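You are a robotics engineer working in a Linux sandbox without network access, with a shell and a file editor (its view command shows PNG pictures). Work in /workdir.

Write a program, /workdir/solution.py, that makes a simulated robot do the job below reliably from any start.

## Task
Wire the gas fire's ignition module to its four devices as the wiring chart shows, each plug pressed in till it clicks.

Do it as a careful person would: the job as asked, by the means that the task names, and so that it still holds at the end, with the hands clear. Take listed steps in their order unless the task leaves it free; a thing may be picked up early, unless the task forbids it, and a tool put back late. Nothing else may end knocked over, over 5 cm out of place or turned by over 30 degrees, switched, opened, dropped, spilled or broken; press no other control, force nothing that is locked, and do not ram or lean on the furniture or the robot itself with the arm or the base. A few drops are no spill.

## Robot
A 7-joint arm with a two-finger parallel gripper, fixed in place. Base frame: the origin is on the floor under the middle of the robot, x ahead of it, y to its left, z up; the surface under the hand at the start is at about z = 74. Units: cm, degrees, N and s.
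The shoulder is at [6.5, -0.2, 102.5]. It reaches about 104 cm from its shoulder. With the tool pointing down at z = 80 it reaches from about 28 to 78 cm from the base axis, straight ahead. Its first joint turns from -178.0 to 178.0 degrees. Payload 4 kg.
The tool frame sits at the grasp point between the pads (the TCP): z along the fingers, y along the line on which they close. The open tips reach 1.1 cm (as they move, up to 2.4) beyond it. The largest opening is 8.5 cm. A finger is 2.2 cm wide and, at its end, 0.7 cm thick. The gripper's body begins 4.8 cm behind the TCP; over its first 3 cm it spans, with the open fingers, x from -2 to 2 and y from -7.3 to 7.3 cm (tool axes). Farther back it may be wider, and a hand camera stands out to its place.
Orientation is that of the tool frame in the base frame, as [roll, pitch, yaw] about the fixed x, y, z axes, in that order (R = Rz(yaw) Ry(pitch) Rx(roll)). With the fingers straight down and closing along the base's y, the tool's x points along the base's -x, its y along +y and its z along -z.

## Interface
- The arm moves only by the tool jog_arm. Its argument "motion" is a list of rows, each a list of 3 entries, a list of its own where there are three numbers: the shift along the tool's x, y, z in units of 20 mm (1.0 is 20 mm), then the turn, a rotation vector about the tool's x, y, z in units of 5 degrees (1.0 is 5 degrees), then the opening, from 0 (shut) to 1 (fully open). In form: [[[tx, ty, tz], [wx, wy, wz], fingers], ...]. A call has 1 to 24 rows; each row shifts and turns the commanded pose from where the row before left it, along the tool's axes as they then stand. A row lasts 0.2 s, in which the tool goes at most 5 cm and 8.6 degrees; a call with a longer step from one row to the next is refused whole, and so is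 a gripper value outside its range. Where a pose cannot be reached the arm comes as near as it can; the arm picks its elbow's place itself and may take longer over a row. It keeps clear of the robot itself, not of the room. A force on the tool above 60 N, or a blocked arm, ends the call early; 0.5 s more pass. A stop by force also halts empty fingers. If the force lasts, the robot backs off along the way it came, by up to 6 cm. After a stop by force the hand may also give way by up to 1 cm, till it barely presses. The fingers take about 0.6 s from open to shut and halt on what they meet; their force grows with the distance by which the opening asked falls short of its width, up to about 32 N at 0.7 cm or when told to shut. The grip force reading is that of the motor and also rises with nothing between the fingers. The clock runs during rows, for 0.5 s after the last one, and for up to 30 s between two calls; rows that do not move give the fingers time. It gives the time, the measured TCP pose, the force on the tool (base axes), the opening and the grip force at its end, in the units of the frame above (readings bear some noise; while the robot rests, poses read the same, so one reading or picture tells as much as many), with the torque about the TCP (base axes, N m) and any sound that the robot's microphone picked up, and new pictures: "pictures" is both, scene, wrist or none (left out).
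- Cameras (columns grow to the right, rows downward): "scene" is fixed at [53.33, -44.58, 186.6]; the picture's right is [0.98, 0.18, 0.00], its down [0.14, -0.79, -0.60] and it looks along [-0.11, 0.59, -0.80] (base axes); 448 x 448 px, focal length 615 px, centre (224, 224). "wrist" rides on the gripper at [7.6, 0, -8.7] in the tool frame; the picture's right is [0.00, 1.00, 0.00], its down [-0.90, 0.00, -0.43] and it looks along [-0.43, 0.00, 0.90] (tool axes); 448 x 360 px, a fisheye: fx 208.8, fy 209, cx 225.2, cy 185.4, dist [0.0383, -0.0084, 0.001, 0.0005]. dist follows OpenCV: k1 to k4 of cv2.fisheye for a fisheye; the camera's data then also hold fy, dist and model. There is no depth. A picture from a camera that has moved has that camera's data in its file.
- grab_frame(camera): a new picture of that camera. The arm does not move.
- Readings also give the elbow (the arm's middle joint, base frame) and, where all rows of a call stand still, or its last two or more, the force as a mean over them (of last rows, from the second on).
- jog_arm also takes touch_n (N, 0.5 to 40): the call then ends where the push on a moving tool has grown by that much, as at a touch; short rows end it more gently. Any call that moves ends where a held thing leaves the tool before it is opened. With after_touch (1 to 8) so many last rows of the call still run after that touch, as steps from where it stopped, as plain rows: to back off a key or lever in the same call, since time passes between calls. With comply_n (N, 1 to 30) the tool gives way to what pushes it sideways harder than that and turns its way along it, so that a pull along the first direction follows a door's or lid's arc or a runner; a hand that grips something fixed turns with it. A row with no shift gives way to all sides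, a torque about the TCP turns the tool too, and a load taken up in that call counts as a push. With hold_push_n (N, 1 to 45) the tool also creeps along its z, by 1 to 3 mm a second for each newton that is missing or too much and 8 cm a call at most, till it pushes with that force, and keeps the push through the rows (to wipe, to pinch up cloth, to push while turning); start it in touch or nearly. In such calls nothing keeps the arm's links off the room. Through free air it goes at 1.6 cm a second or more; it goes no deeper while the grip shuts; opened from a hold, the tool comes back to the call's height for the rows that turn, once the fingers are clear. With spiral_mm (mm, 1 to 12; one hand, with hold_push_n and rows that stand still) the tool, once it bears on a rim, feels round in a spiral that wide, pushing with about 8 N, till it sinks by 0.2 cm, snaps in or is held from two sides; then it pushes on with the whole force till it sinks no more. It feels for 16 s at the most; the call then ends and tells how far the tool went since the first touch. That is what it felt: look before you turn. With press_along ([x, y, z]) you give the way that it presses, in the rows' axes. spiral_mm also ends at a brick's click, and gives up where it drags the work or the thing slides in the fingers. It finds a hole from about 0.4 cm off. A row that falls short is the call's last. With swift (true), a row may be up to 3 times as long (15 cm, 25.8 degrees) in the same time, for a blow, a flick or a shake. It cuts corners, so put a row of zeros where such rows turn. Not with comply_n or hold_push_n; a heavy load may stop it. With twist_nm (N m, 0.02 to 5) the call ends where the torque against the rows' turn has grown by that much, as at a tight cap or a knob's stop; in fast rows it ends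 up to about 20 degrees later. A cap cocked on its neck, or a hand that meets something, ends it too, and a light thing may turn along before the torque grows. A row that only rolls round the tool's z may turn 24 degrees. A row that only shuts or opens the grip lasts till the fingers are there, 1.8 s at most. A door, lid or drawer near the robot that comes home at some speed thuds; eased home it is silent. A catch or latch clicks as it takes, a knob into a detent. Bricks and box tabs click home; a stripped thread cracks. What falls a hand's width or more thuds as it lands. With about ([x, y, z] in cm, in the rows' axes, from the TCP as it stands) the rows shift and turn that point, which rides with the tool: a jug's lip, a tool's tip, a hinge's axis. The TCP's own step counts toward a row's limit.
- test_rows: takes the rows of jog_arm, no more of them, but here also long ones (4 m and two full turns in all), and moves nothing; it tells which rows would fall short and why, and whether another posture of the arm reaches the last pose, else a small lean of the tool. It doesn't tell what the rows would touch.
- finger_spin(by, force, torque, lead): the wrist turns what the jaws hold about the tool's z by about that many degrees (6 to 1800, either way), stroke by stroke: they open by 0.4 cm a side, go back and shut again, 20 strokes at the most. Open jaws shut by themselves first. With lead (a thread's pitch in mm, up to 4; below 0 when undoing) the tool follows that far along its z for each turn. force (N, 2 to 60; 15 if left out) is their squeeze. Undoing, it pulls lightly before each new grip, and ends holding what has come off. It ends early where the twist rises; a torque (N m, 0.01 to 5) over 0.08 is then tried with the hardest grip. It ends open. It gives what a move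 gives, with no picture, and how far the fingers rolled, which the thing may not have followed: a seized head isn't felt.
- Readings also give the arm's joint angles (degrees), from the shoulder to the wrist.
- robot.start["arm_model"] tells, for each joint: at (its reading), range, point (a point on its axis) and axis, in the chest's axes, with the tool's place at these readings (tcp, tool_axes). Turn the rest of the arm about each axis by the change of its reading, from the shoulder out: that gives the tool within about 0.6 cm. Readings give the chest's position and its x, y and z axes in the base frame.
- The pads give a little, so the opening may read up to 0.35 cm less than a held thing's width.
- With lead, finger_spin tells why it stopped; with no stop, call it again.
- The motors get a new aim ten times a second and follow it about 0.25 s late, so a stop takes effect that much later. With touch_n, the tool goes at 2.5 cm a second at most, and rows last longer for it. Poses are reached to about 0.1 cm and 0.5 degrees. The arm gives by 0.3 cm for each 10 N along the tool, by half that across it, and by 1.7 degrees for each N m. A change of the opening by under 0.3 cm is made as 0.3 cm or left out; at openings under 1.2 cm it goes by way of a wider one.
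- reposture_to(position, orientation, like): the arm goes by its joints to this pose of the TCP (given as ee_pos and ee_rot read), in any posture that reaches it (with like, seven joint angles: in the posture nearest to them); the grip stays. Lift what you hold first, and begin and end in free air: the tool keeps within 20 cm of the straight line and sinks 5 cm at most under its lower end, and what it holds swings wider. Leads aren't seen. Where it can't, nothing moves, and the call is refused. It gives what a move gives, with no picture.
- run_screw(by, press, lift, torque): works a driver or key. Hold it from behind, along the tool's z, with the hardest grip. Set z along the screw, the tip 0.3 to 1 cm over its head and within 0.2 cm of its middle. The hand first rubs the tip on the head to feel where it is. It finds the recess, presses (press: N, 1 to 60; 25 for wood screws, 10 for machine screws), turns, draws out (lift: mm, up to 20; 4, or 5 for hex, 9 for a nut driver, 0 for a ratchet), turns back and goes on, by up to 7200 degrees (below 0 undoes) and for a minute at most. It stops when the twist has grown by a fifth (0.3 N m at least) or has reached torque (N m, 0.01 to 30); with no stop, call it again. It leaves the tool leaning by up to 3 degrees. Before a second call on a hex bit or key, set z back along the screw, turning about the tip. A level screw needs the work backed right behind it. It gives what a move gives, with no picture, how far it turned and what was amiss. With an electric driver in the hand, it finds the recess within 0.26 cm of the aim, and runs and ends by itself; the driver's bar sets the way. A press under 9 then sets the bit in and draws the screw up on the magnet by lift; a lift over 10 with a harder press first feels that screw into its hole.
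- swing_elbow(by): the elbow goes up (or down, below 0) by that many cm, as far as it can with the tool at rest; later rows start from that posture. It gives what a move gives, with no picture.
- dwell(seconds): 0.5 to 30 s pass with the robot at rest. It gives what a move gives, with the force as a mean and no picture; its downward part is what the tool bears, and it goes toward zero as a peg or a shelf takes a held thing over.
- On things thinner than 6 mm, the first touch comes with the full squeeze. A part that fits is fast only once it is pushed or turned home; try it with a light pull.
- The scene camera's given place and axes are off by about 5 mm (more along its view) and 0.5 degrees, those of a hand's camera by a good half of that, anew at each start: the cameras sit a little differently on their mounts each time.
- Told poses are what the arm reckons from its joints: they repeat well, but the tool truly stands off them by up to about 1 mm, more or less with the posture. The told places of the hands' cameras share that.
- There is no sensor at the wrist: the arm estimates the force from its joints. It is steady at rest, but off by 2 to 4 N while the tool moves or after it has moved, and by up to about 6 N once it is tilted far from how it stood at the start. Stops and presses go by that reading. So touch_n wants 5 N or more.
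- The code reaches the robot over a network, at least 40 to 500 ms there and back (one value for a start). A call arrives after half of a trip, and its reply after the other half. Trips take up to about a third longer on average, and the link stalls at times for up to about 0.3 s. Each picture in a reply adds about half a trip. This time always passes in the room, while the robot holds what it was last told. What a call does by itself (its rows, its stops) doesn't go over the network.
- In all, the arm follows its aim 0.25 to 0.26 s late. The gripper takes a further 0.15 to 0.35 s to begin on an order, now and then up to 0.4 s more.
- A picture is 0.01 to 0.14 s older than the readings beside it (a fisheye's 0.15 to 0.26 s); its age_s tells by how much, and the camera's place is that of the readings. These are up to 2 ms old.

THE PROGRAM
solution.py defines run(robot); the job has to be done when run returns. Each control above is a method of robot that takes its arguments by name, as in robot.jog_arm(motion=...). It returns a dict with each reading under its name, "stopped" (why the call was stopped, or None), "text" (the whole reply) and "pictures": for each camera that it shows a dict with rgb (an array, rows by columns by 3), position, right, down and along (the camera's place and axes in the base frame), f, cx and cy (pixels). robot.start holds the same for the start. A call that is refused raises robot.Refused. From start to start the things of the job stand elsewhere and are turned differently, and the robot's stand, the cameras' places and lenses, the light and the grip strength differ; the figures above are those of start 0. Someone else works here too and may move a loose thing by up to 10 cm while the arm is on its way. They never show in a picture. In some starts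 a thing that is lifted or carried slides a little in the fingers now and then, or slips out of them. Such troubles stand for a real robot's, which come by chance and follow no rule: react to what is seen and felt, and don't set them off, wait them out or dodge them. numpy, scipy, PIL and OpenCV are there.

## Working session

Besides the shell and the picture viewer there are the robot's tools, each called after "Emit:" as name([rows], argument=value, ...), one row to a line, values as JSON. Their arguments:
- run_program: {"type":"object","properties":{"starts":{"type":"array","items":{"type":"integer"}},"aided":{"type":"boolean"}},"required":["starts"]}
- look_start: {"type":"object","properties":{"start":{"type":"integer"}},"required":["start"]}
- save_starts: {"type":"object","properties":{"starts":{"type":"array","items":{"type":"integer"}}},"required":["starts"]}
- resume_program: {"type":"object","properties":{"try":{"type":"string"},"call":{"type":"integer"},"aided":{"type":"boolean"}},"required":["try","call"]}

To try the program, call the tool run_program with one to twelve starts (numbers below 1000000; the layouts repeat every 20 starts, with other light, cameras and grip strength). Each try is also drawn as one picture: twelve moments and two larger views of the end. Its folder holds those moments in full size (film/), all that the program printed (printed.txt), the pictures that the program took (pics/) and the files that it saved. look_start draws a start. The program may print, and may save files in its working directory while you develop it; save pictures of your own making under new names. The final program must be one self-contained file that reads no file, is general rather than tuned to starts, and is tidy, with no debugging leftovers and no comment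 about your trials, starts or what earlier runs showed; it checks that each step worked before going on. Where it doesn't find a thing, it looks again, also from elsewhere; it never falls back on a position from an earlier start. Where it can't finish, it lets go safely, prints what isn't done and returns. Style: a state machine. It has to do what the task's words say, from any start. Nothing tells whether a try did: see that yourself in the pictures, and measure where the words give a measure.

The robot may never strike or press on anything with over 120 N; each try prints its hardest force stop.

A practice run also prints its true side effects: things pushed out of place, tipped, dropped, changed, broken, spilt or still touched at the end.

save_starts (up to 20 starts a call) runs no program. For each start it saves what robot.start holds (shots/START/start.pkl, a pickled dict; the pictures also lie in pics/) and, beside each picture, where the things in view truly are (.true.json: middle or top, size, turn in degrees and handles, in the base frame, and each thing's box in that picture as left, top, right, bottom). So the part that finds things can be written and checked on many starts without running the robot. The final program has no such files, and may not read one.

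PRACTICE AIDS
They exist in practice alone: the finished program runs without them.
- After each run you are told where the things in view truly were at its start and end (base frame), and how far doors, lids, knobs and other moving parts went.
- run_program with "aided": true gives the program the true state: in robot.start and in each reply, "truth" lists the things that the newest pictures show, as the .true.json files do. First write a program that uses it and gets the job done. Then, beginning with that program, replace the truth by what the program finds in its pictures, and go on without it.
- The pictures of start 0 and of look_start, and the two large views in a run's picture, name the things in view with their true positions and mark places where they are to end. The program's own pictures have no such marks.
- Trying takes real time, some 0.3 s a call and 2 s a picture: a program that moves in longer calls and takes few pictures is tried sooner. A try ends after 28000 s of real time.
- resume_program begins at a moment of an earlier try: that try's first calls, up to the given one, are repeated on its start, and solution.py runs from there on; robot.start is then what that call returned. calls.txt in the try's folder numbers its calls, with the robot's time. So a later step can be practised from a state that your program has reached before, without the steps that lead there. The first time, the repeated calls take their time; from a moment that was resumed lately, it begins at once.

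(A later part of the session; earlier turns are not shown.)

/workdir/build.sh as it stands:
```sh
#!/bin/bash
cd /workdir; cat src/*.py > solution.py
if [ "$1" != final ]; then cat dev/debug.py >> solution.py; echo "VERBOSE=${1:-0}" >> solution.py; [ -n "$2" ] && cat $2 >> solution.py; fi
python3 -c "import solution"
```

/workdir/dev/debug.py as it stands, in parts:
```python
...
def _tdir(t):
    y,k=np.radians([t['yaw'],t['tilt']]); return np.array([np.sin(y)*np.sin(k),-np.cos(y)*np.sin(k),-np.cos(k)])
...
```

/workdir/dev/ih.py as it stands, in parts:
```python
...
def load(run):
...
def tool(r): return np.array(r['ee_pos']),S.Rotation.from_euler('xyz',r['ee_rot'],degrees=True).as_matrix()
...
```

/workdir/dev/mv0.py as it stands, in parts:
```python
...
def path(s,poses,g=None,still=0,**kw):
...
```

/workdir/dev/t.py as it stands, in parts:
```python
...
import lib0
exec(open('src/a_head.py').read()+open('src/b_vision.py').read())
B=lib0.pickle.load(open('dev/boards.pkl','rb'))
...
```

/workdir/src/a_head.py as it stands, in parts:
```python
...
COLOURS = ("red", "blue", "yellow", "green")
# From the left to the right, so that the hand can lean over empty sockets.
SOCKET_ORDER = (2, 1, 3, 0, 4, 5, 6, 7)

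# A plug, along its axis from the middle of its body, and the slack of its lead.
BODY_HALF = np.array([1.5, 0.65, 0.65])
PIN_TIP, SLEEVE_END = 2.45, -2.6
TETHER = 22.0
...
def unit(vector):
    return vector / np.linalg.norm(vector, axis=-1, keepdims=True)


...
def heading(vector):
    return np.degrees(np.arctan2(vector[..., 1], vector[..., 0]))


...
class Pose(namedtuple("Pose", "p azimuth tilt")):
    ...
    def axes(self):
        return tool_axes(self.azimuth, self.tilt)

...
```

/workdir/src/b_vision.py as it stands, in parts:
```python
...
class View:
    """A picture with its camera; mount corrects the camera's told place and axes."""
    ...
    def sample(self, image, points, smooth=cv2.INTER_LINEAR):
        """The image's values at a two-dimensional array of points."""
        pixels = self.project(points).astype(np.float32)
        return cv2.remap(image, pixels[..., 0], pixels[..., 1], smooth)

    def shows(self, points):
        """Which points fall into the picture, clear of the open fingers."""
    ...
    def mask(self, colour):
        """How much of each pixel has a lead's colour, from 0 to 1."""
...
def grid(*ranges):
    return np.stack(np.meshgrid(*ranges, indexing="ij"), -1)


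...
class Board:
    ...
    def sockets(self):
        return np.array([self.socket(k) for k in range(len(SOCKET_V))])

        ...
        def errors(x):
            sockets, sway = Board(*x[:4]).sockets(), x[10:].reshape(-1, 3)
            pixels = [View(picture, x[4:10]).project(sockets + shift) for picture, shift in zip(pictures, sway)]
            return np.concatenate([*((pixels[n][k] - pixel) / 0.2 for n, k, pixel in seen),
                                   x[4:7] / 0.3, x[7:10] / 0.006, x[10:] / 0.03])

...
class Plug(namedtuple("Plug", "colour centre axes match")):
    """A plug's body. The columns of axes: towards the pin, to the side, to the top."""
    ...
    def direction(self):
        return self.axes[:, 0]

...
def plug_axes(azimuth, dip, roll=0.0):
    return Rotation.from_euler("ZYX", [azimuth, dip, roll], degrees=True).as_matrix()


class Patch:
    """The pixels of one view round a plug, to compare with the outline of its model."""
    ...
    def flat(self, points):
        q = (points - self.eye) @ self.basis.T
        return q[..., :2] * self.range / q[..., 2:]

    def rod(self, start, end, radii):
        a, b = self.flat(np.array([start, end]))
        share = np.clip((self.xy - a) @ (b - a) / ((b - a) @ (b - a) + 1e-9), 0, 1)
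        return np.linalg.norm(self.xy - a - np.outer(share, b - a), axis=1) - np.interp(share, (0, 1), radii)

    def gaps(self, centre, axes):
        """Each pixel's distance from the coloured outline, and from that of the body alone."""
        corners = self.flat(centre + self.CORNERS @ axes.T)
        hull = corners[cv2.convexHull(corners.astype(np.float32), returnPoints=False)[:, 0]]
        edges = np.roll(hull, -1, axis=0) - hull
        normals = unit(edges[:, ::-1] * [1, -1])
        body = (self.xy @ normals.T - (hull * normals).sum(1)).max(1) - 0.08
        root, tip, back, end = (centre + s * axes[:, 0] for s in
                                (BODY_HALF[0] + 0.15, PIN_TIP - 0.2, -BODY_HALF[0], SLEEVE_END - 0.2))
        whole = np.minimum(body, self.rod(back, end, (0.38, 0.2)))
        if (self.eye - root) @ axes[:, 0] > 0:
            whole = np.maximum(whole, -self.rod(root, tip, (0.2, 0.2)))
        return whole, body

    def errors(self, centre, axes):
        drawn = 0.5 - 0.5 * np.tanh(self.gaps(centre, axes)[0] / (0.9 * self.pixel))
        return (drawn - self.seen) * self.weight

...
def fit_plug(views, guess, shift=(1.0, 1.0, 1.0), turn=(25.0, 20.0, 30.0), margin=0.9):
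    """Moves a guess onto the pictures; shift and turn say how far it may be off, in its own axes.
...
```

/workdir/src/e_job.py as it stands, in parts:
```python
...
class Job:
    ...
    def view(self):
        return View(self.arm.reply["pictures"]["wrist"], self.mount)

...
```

View /workdir/v/a.png

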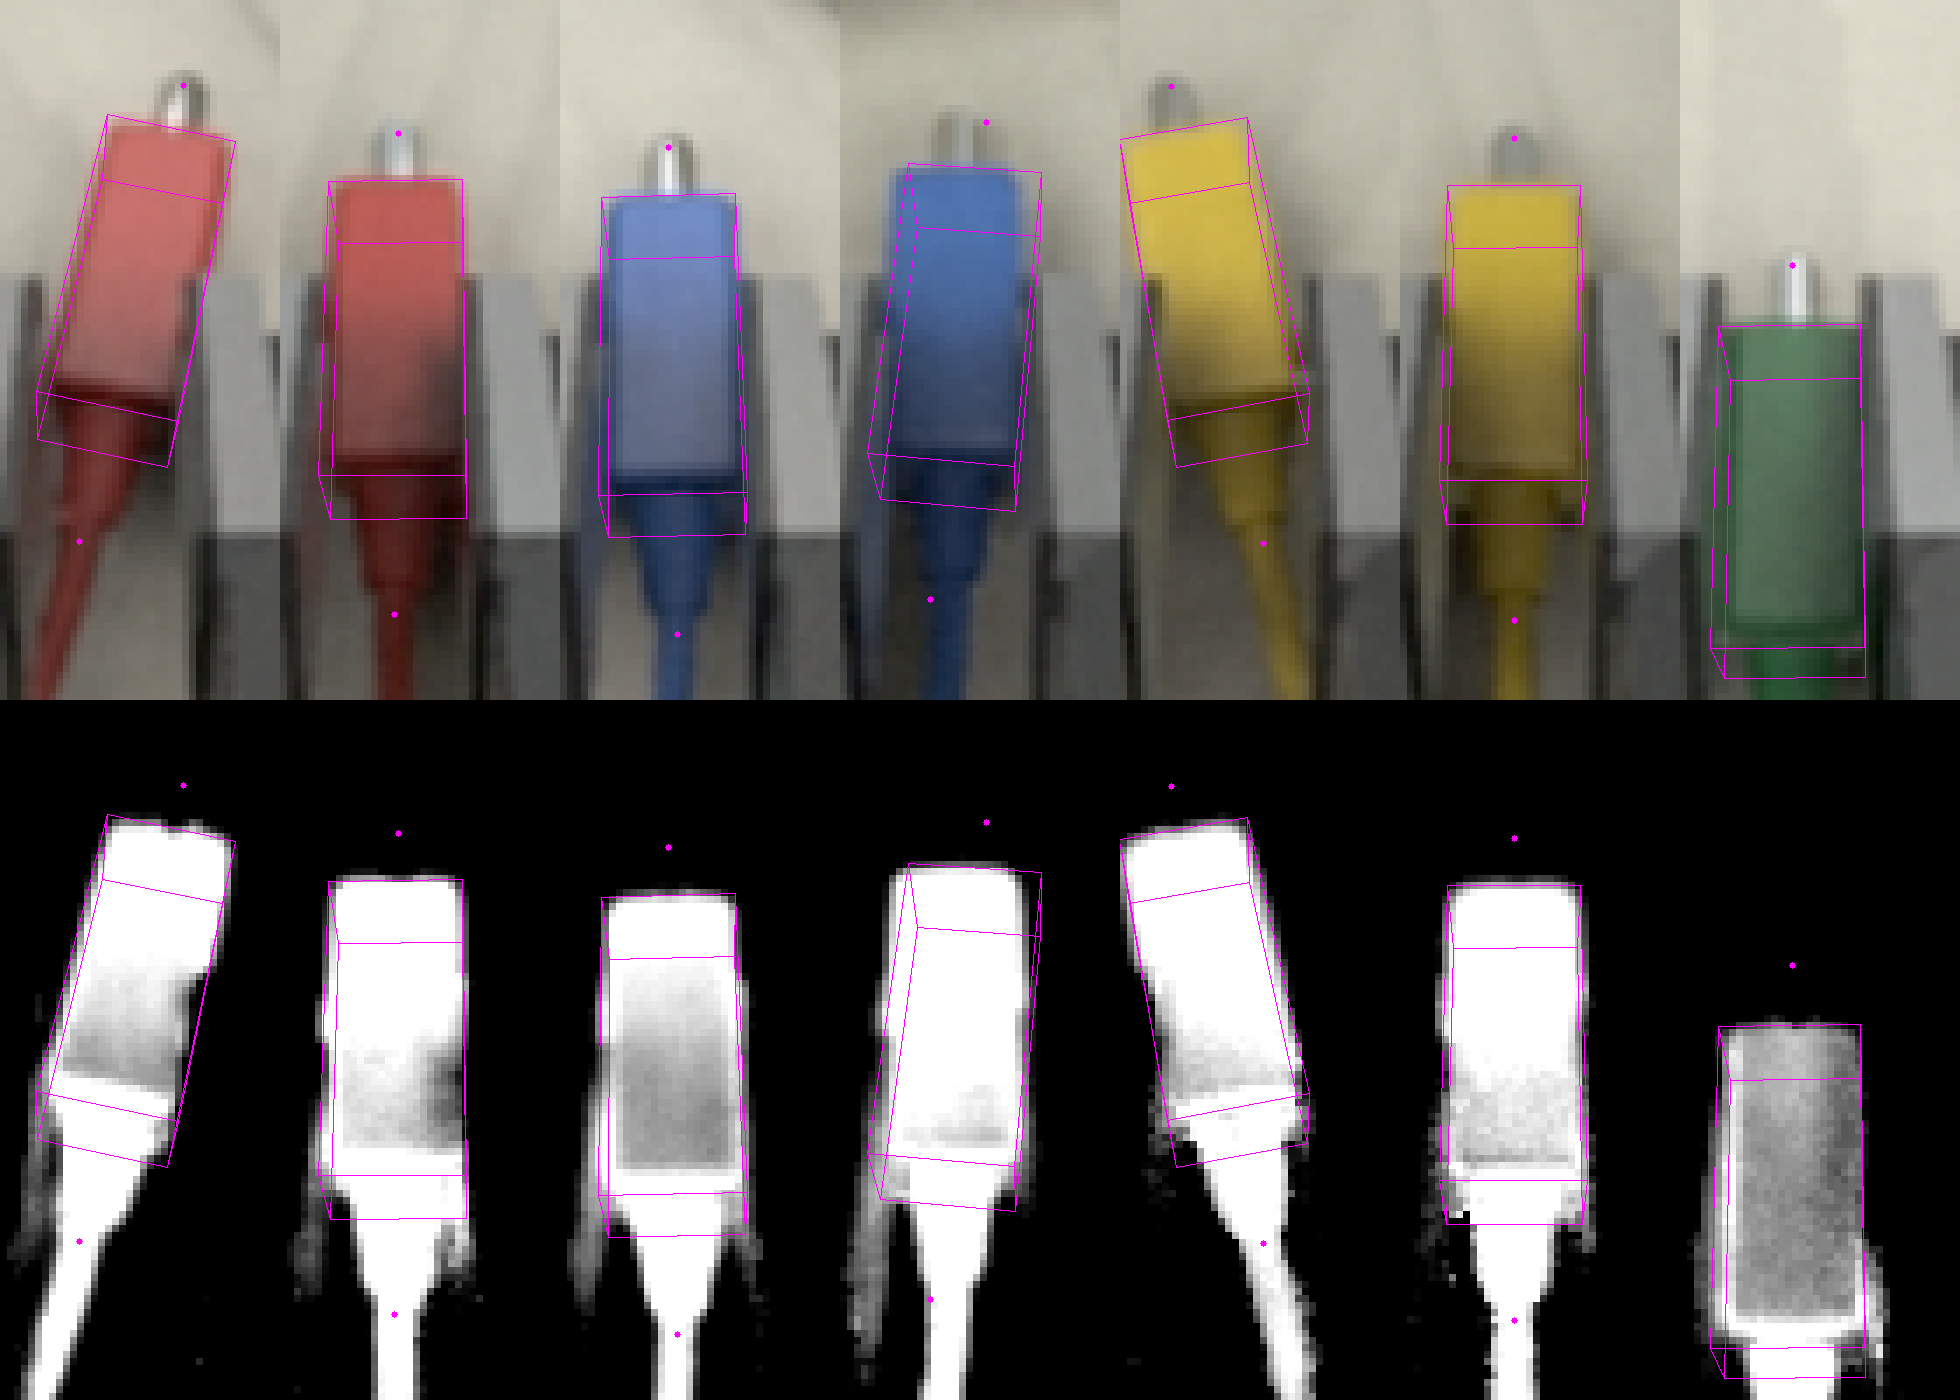

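```bash
cd /workdir; cat > dev/shape.py <<'E'
import sys; sys.path.insert(0,'/workdir/dev')
from ih import *
D,out=load(8)
print([t for t in out[0]['r']['truth'] if 'plug' in t['name']][0])
items=[]
for o in out:
    if o['state'] not in('lean_back','approach') and not(o['state']=='measure_board'): continue
    v=S.View(o['pic'],D['mount'])
    for t in o['r']['truth']:
        if 'plug' in t['name'] and t['tilt']==90 and t['centre'][2]<74.75 and v.shows(np.array(t['centre'])) or ('plug' in t['name'] and o['state']=='lean_back' and t['tilt']==90 and np.linalg.norm(t['centre']-np.array(o['r']['ee_pos']))<4):
            c=np.array([*t['centre'][:2],74.65])
            if np.linalg.norm(c-v.position)>22 or c[0]<35: continue
            g=S.Plug(t['name'].split()[0],c,S.plug_axes(S.heading(S._tdir(t)),0),0)
            f,cost=S.fit_plug([v],g,shift=(1,1,.002),turn=(.05,.05,25),margin=1.0)
            if f.match>.55 and f.direction@g.direction>.99: items.append((v,g,f,o['state']))
print(len(items))
def gaps(self,centre,axes):
    L,W,R,r0,r1,E,P=SH
    corners=self.flat(centre+(S.grid([-1,1],[-1,1],[-1,1]).reshape(-1,3)*(np.array([L,W,W])-R))@axes.T)
    hull=corners[cv2.convexHull(corners.astype(np.float32),returnPoints=False)[:,0]]
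    edges=np.roll(hull,-1,axis=0)-hull; normals=S.unit(edges[:,::-1]*[1,-1])
    body=(self.xy@normals.T-(hull*normals).sum(1)).max(1)-R
    root,tip,back,end=(centre+s*axes[:,0] for s in (L+.15,P,-L,-E))
    whole=np.minimum(body,self.rod(back,end,(r0,r1)))
    if (self.eye-root)@axes[:,0]>0: whole=np.maximum(whole,-self.rod(root,tip,(.2,.2)))
    return whole,body
patches=[S.Patch(v,f,.7) for v,g,f,_ in items]
S.Patch.gaps=gaps
SH=np.array([1.5,.65,.08,.38,.2,2.8,2.25]); cur=[f for _,_,f,_ in items]
for it in range(5):
    def e(x):
        global SH
        SH=np.r_[x[:2],.08,x[2:4],2.8,2.25]
        return np.concatenate([p.errors(f.centre,f.axes) for p,f in zip(patches,cur)])
    x=S.least_squares(e,SH[[0,1,3,4]],diff_step=1e-2).x; r=e(x); print(SH,(r**2).sum())
    cur=[S.fit_plug([v],f,shift=(1,1,.002),turn=(.05,.05,25),margin=.7)[0] for (v,_,_,_),f in zip(items,cur)]
for st in('lean_back','approach','measure_board'):
    d=np.array([g.axes.T@(f.centre-g.centre) for (v,g,_,s),f in zip(items,cur) if s==st]); print(st,len(d),d.mean(0),d.std(0))
for (v,g,_,s),f in zip(items,cur):
    if s=='lean_back':
        h,_=S.fit_plug([v],f,shift=(1,.15,.08),turn=(1,8,4),margin=1.); print(g.colour,h.dip,h.centre-f.centre)
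E
python3 dev/shape.py
```

```text
{'name': 'red plug', 'centre': [46.7, -15.1, 74.6], 'size': [1.3, 1.3, 5.0], 'yaw': -90.0, 'tilt': 90, 'foot_top_z': [74.0, 75.3]}
26
[1.49 0.62 0.08 0.43 0.22 2.8  2.25] 1648.5138357766155
[1.47 0.62 0.08 0.44 0.22 2.8  2.25] 1620.8676041664316
[1.46 0.62 0.08 0.45 0.22 2.8  2.25] 1614.5951911462632
[1.46 0.62 0.08 0.45 0.22 2.8  2.25] 1612.5012209645529
[1.46 0.62 0.08 0.45 0.22 2.8  2.25] 1611.5047038980767
lean_back 12 [ 0. -0.  0.] [0.05 0.05 0.  ]
approach 13 [-0.04  0.02 -0.  ] [0.04 0.04 0.  ]
measure_board 1 [ 0.04  0.06 -0.  ] [0. 0. 0.]
red -11.652275794019424 [0.05 0.07 0.13]
red 1.9213464674763427 [-0.01 -0.08 -0.08]
red -9.069542027014089 [-0.06  0.14  0.27]
green 4.218414219595596 [ 0.02 -0.15 -0.12]
blue -4.683944001480591 [0.05 0.11 0.23]
green -0.23732759323717628 [-0.07 -0.12 -0.14]
blue -7.902726117096425 [-0.07 -0.13  0.26]
yellow -1.224955623464905 [ 0. -0.  0.]
yellow -2.350221750982069 [ 0.01  0.02 -0.01]
yellow -14.707390036310247 [ 0.04 -0.05  0.08]
yellow -7.931450034591636 [-0.03 -0.14  0.26]
green -0.8377089496278717 [-0.   -0.02 -0.06]
```

```bash
cd /workdir; cp -r src dev/src_v1; python3 - <<'E'
import re
h=open('src/a_head.py').read()
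h=h.replace('''# From the left to the right, so that the hand can lean over empty sockets.
SOCKET_ORDER = (2, 1, 3, 0, 4, 5, 6, 7)''','''# The short runs come first, as the long ones arch over their sockets.
SOCKET_ORDER = (6, 5, 1, 2, 0, 3, 7, 4)''')
h=h.replace('''BODY_HALF = np.array([1.5, 0.65, 0.65])
PIN_TIP, SLEEVE_END = 2.45, -2.6''','''BODY_HALF = np.array([1.45, 0.63, 0.63])
PIN_TIP, SLEEVE_END = 2.5, -2.5''')
open('src/a_head.py','w').write(h)
v=open('src/b_vision.py').read()
v=v.replace("(BODY_HALF[0] + 0.15, PIN_TIP - 0.2, -BODY_HALF[0], SLEEVE_END - 0.2))","(BODY_HALF[0] + 0.15, PIN_TIP - 0.25, -BODY_HALF[0], SLEEVE_END - 0.3))")
v=v.replace("self.rod(back, end, (0.38, 0.2))","self.rod(back, end, (0.44, 0.22))")
v=v.rstrip('\n')+'''


def top_face(view, plug):
    """Where a held plug's top face begins and ends, and how far its nose is off to the side.

    All three are measured from the given plug's middle. None if no plug is seen there."""
    step = 0.04
    along, across = np.arange(-4.0, 4.0, step), np.arange(-1.2, 1.21, step)
    points = plug.centre + grid(along, across, [BODY_HALF[2]])[:, :, 0] @ plug.axes.T
    coloured = view.sample(view.mask(plug.colour), points)
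    filled = coloured[:, np.abs(across) < 0.45].mean(1)
    span = int(0.3 / step)
    drop = np.convolve(filled, np.r_[-np.ones(span), np.ones(span)] / span, "same")
    body = np.convolve(filled, np.r_[np.zeros(5 * span), np.ones(5 * span)] / (5 * span), "same")
    edges = np.where((along > -0.5) & (along < 3.5) & (body > 0.35), drop, 0)
    if edges.max() < 0.25:
        return None
    front = peak(edges, 0.7)
    nose = coloured[int(front - 0.6 / step):int(front - 0.15 / step)].mean(0)
    window = np.convolve(nose, np.ones(int(2 * BODY_HALF[1] / step)), "same")
    nose = nose * (np.abs(across - across[window.argmax()]) < BODY_HALF[1] + 0.2)
    shade = np.log(view.sample(view.rgb.astype(np.float32), points)[:, np.abs(across) < 0.4].mean(1) + 8)
    change = np.linalg.norm(np.gradient(shade, axis=0), axis=1)[::-1]
    front = along[0] + step * (front - 0.5)
    rear = along[-1] - step * peak(change * (np.abs(front - along[::-1] - 2.75) < 0.65), 0.55)
    return np.array([front, rear, nose @ across / nose.sum()])


def peak(values, share):
    """The middle of the first hump that reaches that share of the highest one."""
    first = np.argmax(values >= share * values.max())
    last = first + np.argmax(values[first:] < share * values.max())
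    return np.average(np.arange(first, last), weights=values[first:last] - 0.99 * share * values.max())

'''
open('src/b_vision.py','w').write(v)
E
./build.sh 0; cat > dev/tf.py <<'E'
import sys; sys.path.insert(0,'/workdir/dev')
from ih import *
D,out=load(int(sys.argv[1]))
for o in out:
    p,A=tool(o['r']); v=S.View(o['pic'],D['mount'])
    if o['state'] not in('lean_back','carry','check_grip','aim','press'): continue
    t=min([t for t in o['r']['truth'] if 'plug' in t['name']],key=lambda t:np.linalg.norm(t['centre']-p-3*A[:,2]))
    col=t['name'].split()[0]
    d=np.array([np.sin(np.radians(33)),0,np.cos(np.radians(33))]); top=np.array([d[2],0,-d[0]])
    c=np.array([-.32,0,2.95])
    ax=A@np.array([d,np.cross(top,d),top]).T
    g=S.Plug(col,p+A@c,ax,0)
    r=S.top_face(v,g)
    print(o['file'],o['state'],col,r,None if r is None else round(r[0]-r[1],2),'true centre',ax.T@(t['centre']-g.centre),'dir',ax.T@S._tdir(t))
E
python3 dev/tf.py 8
```

```text
032 lean_back red [ 2.32 -0.52 -0.55] 2.84 true centre [ 0.8  -0.37  0.12] dir [ 0.98 -0.2   0.01]
037 carry red [ 2.21 -0.63 -0.45] 2.84 true centre [ 0.76 -0.16  0.02] dir [0.98 0.01 0.22]
061 lean_back red [ 1.63 -1.23 -0.1 ] 2.86 true centre [ 0.16 -0.02  0.09] dir [ 1. -0. -0.]
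066 carry red [ 2.21 -1.16  0.34] 3.37 true centre [0.27 0.01 0.06] dir [ 1.   -0.    0.08]
098 lean_back blue [ 1.49 -1.38 -0.05] 2.87 true centre [-0.1  -0.06  0.14] dir [ 1.    0.02 -0.  ]
102 carry blue [ 1.47 -1.39  0.05] 2.86 true centre [-0.06 -0.01  0.03] dir [ 1.   -0.    0.02]
126 lean_back blue [ 1.73 -1.2   0.03] 2.93 true centre [0.22 0.08 0.15] dir [ 0.99 -0.1  -0.  ]
130 carry blue [ 1.72 -1.11  0.06] 2.82 true centre [0.31 0.05 0.1 ] dir [ 1.   -0.01 -0.01]
155 lean_back yellow [ 2.31 -0.57  0.47] 2.88 true centre [0.79 0.19 0.15] dir [0.98 0.19 0.  ]
159 carry yellow [ 2.22 -0.63  0.3 ] 2.85 true centre [0.76 0.19 0.03] dir [0.99 0.   0.14]
178 lean_back yellow [ 1.57 -1.35  0.04] 2.92 true centre [0.13 0.1  0.11] dir [ 1.  0. -0.]
183 carry yellow [ 1.61 -1.32 -0.05] 2.93 true centre [0.03 0.01 0.01] dir [ 1.   -0.01  0.01]
184 carry yellow [ 1.61 -1.29 -0.08] 2.9 true centre [ 0.08 -0.02  0.02] dir [ 1.   -0.    0.01]
185 carry yellow [ 1.63 -1.29 -0.11] 2.92 true centre [ 0.08 -0.    0.03] dir [ 1.   -0.    0.01]
203 lean_back green [ 0.08 -2.71  0.02] 2.78 true centre [-1.38 -0.01  0.12] dir [ 1.  0. -0.]
206 carry green [ 0.05 -2.71 -0.  ] 2.76 true centre [-1.38  0.01  0.1 ] dir [ 1.   -0.    0.01]
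207 carry green [ 0.02 -2.73 -0.03] 2.75 true centre [-1.35  0.01  0.06] dir [ 1. -0.  0.]
232 lean_back green [ 2.  -0.8  0.1] 2.81 true centre [0.44 0.04 0.25] dir [-0.34 -0.94 -0.07]
236 carry green [ 1.44 -1.36 -0.05] 2.8 true centre [-0.08 -0.02  0.31] dir [ 1.   -0.08  0.02]
237 carry green [ 0.16 -2.66 -0.05] 2.81 true centre [-1.46 -0.    0.53] dir [ 1.   -0.07  0.01]
238 carry green [ 0.14 -2.68 -0.02] 2.82 true centre [-1.46  0.03  0.58] dir [ 1.   -0.06 -0.  ]
```

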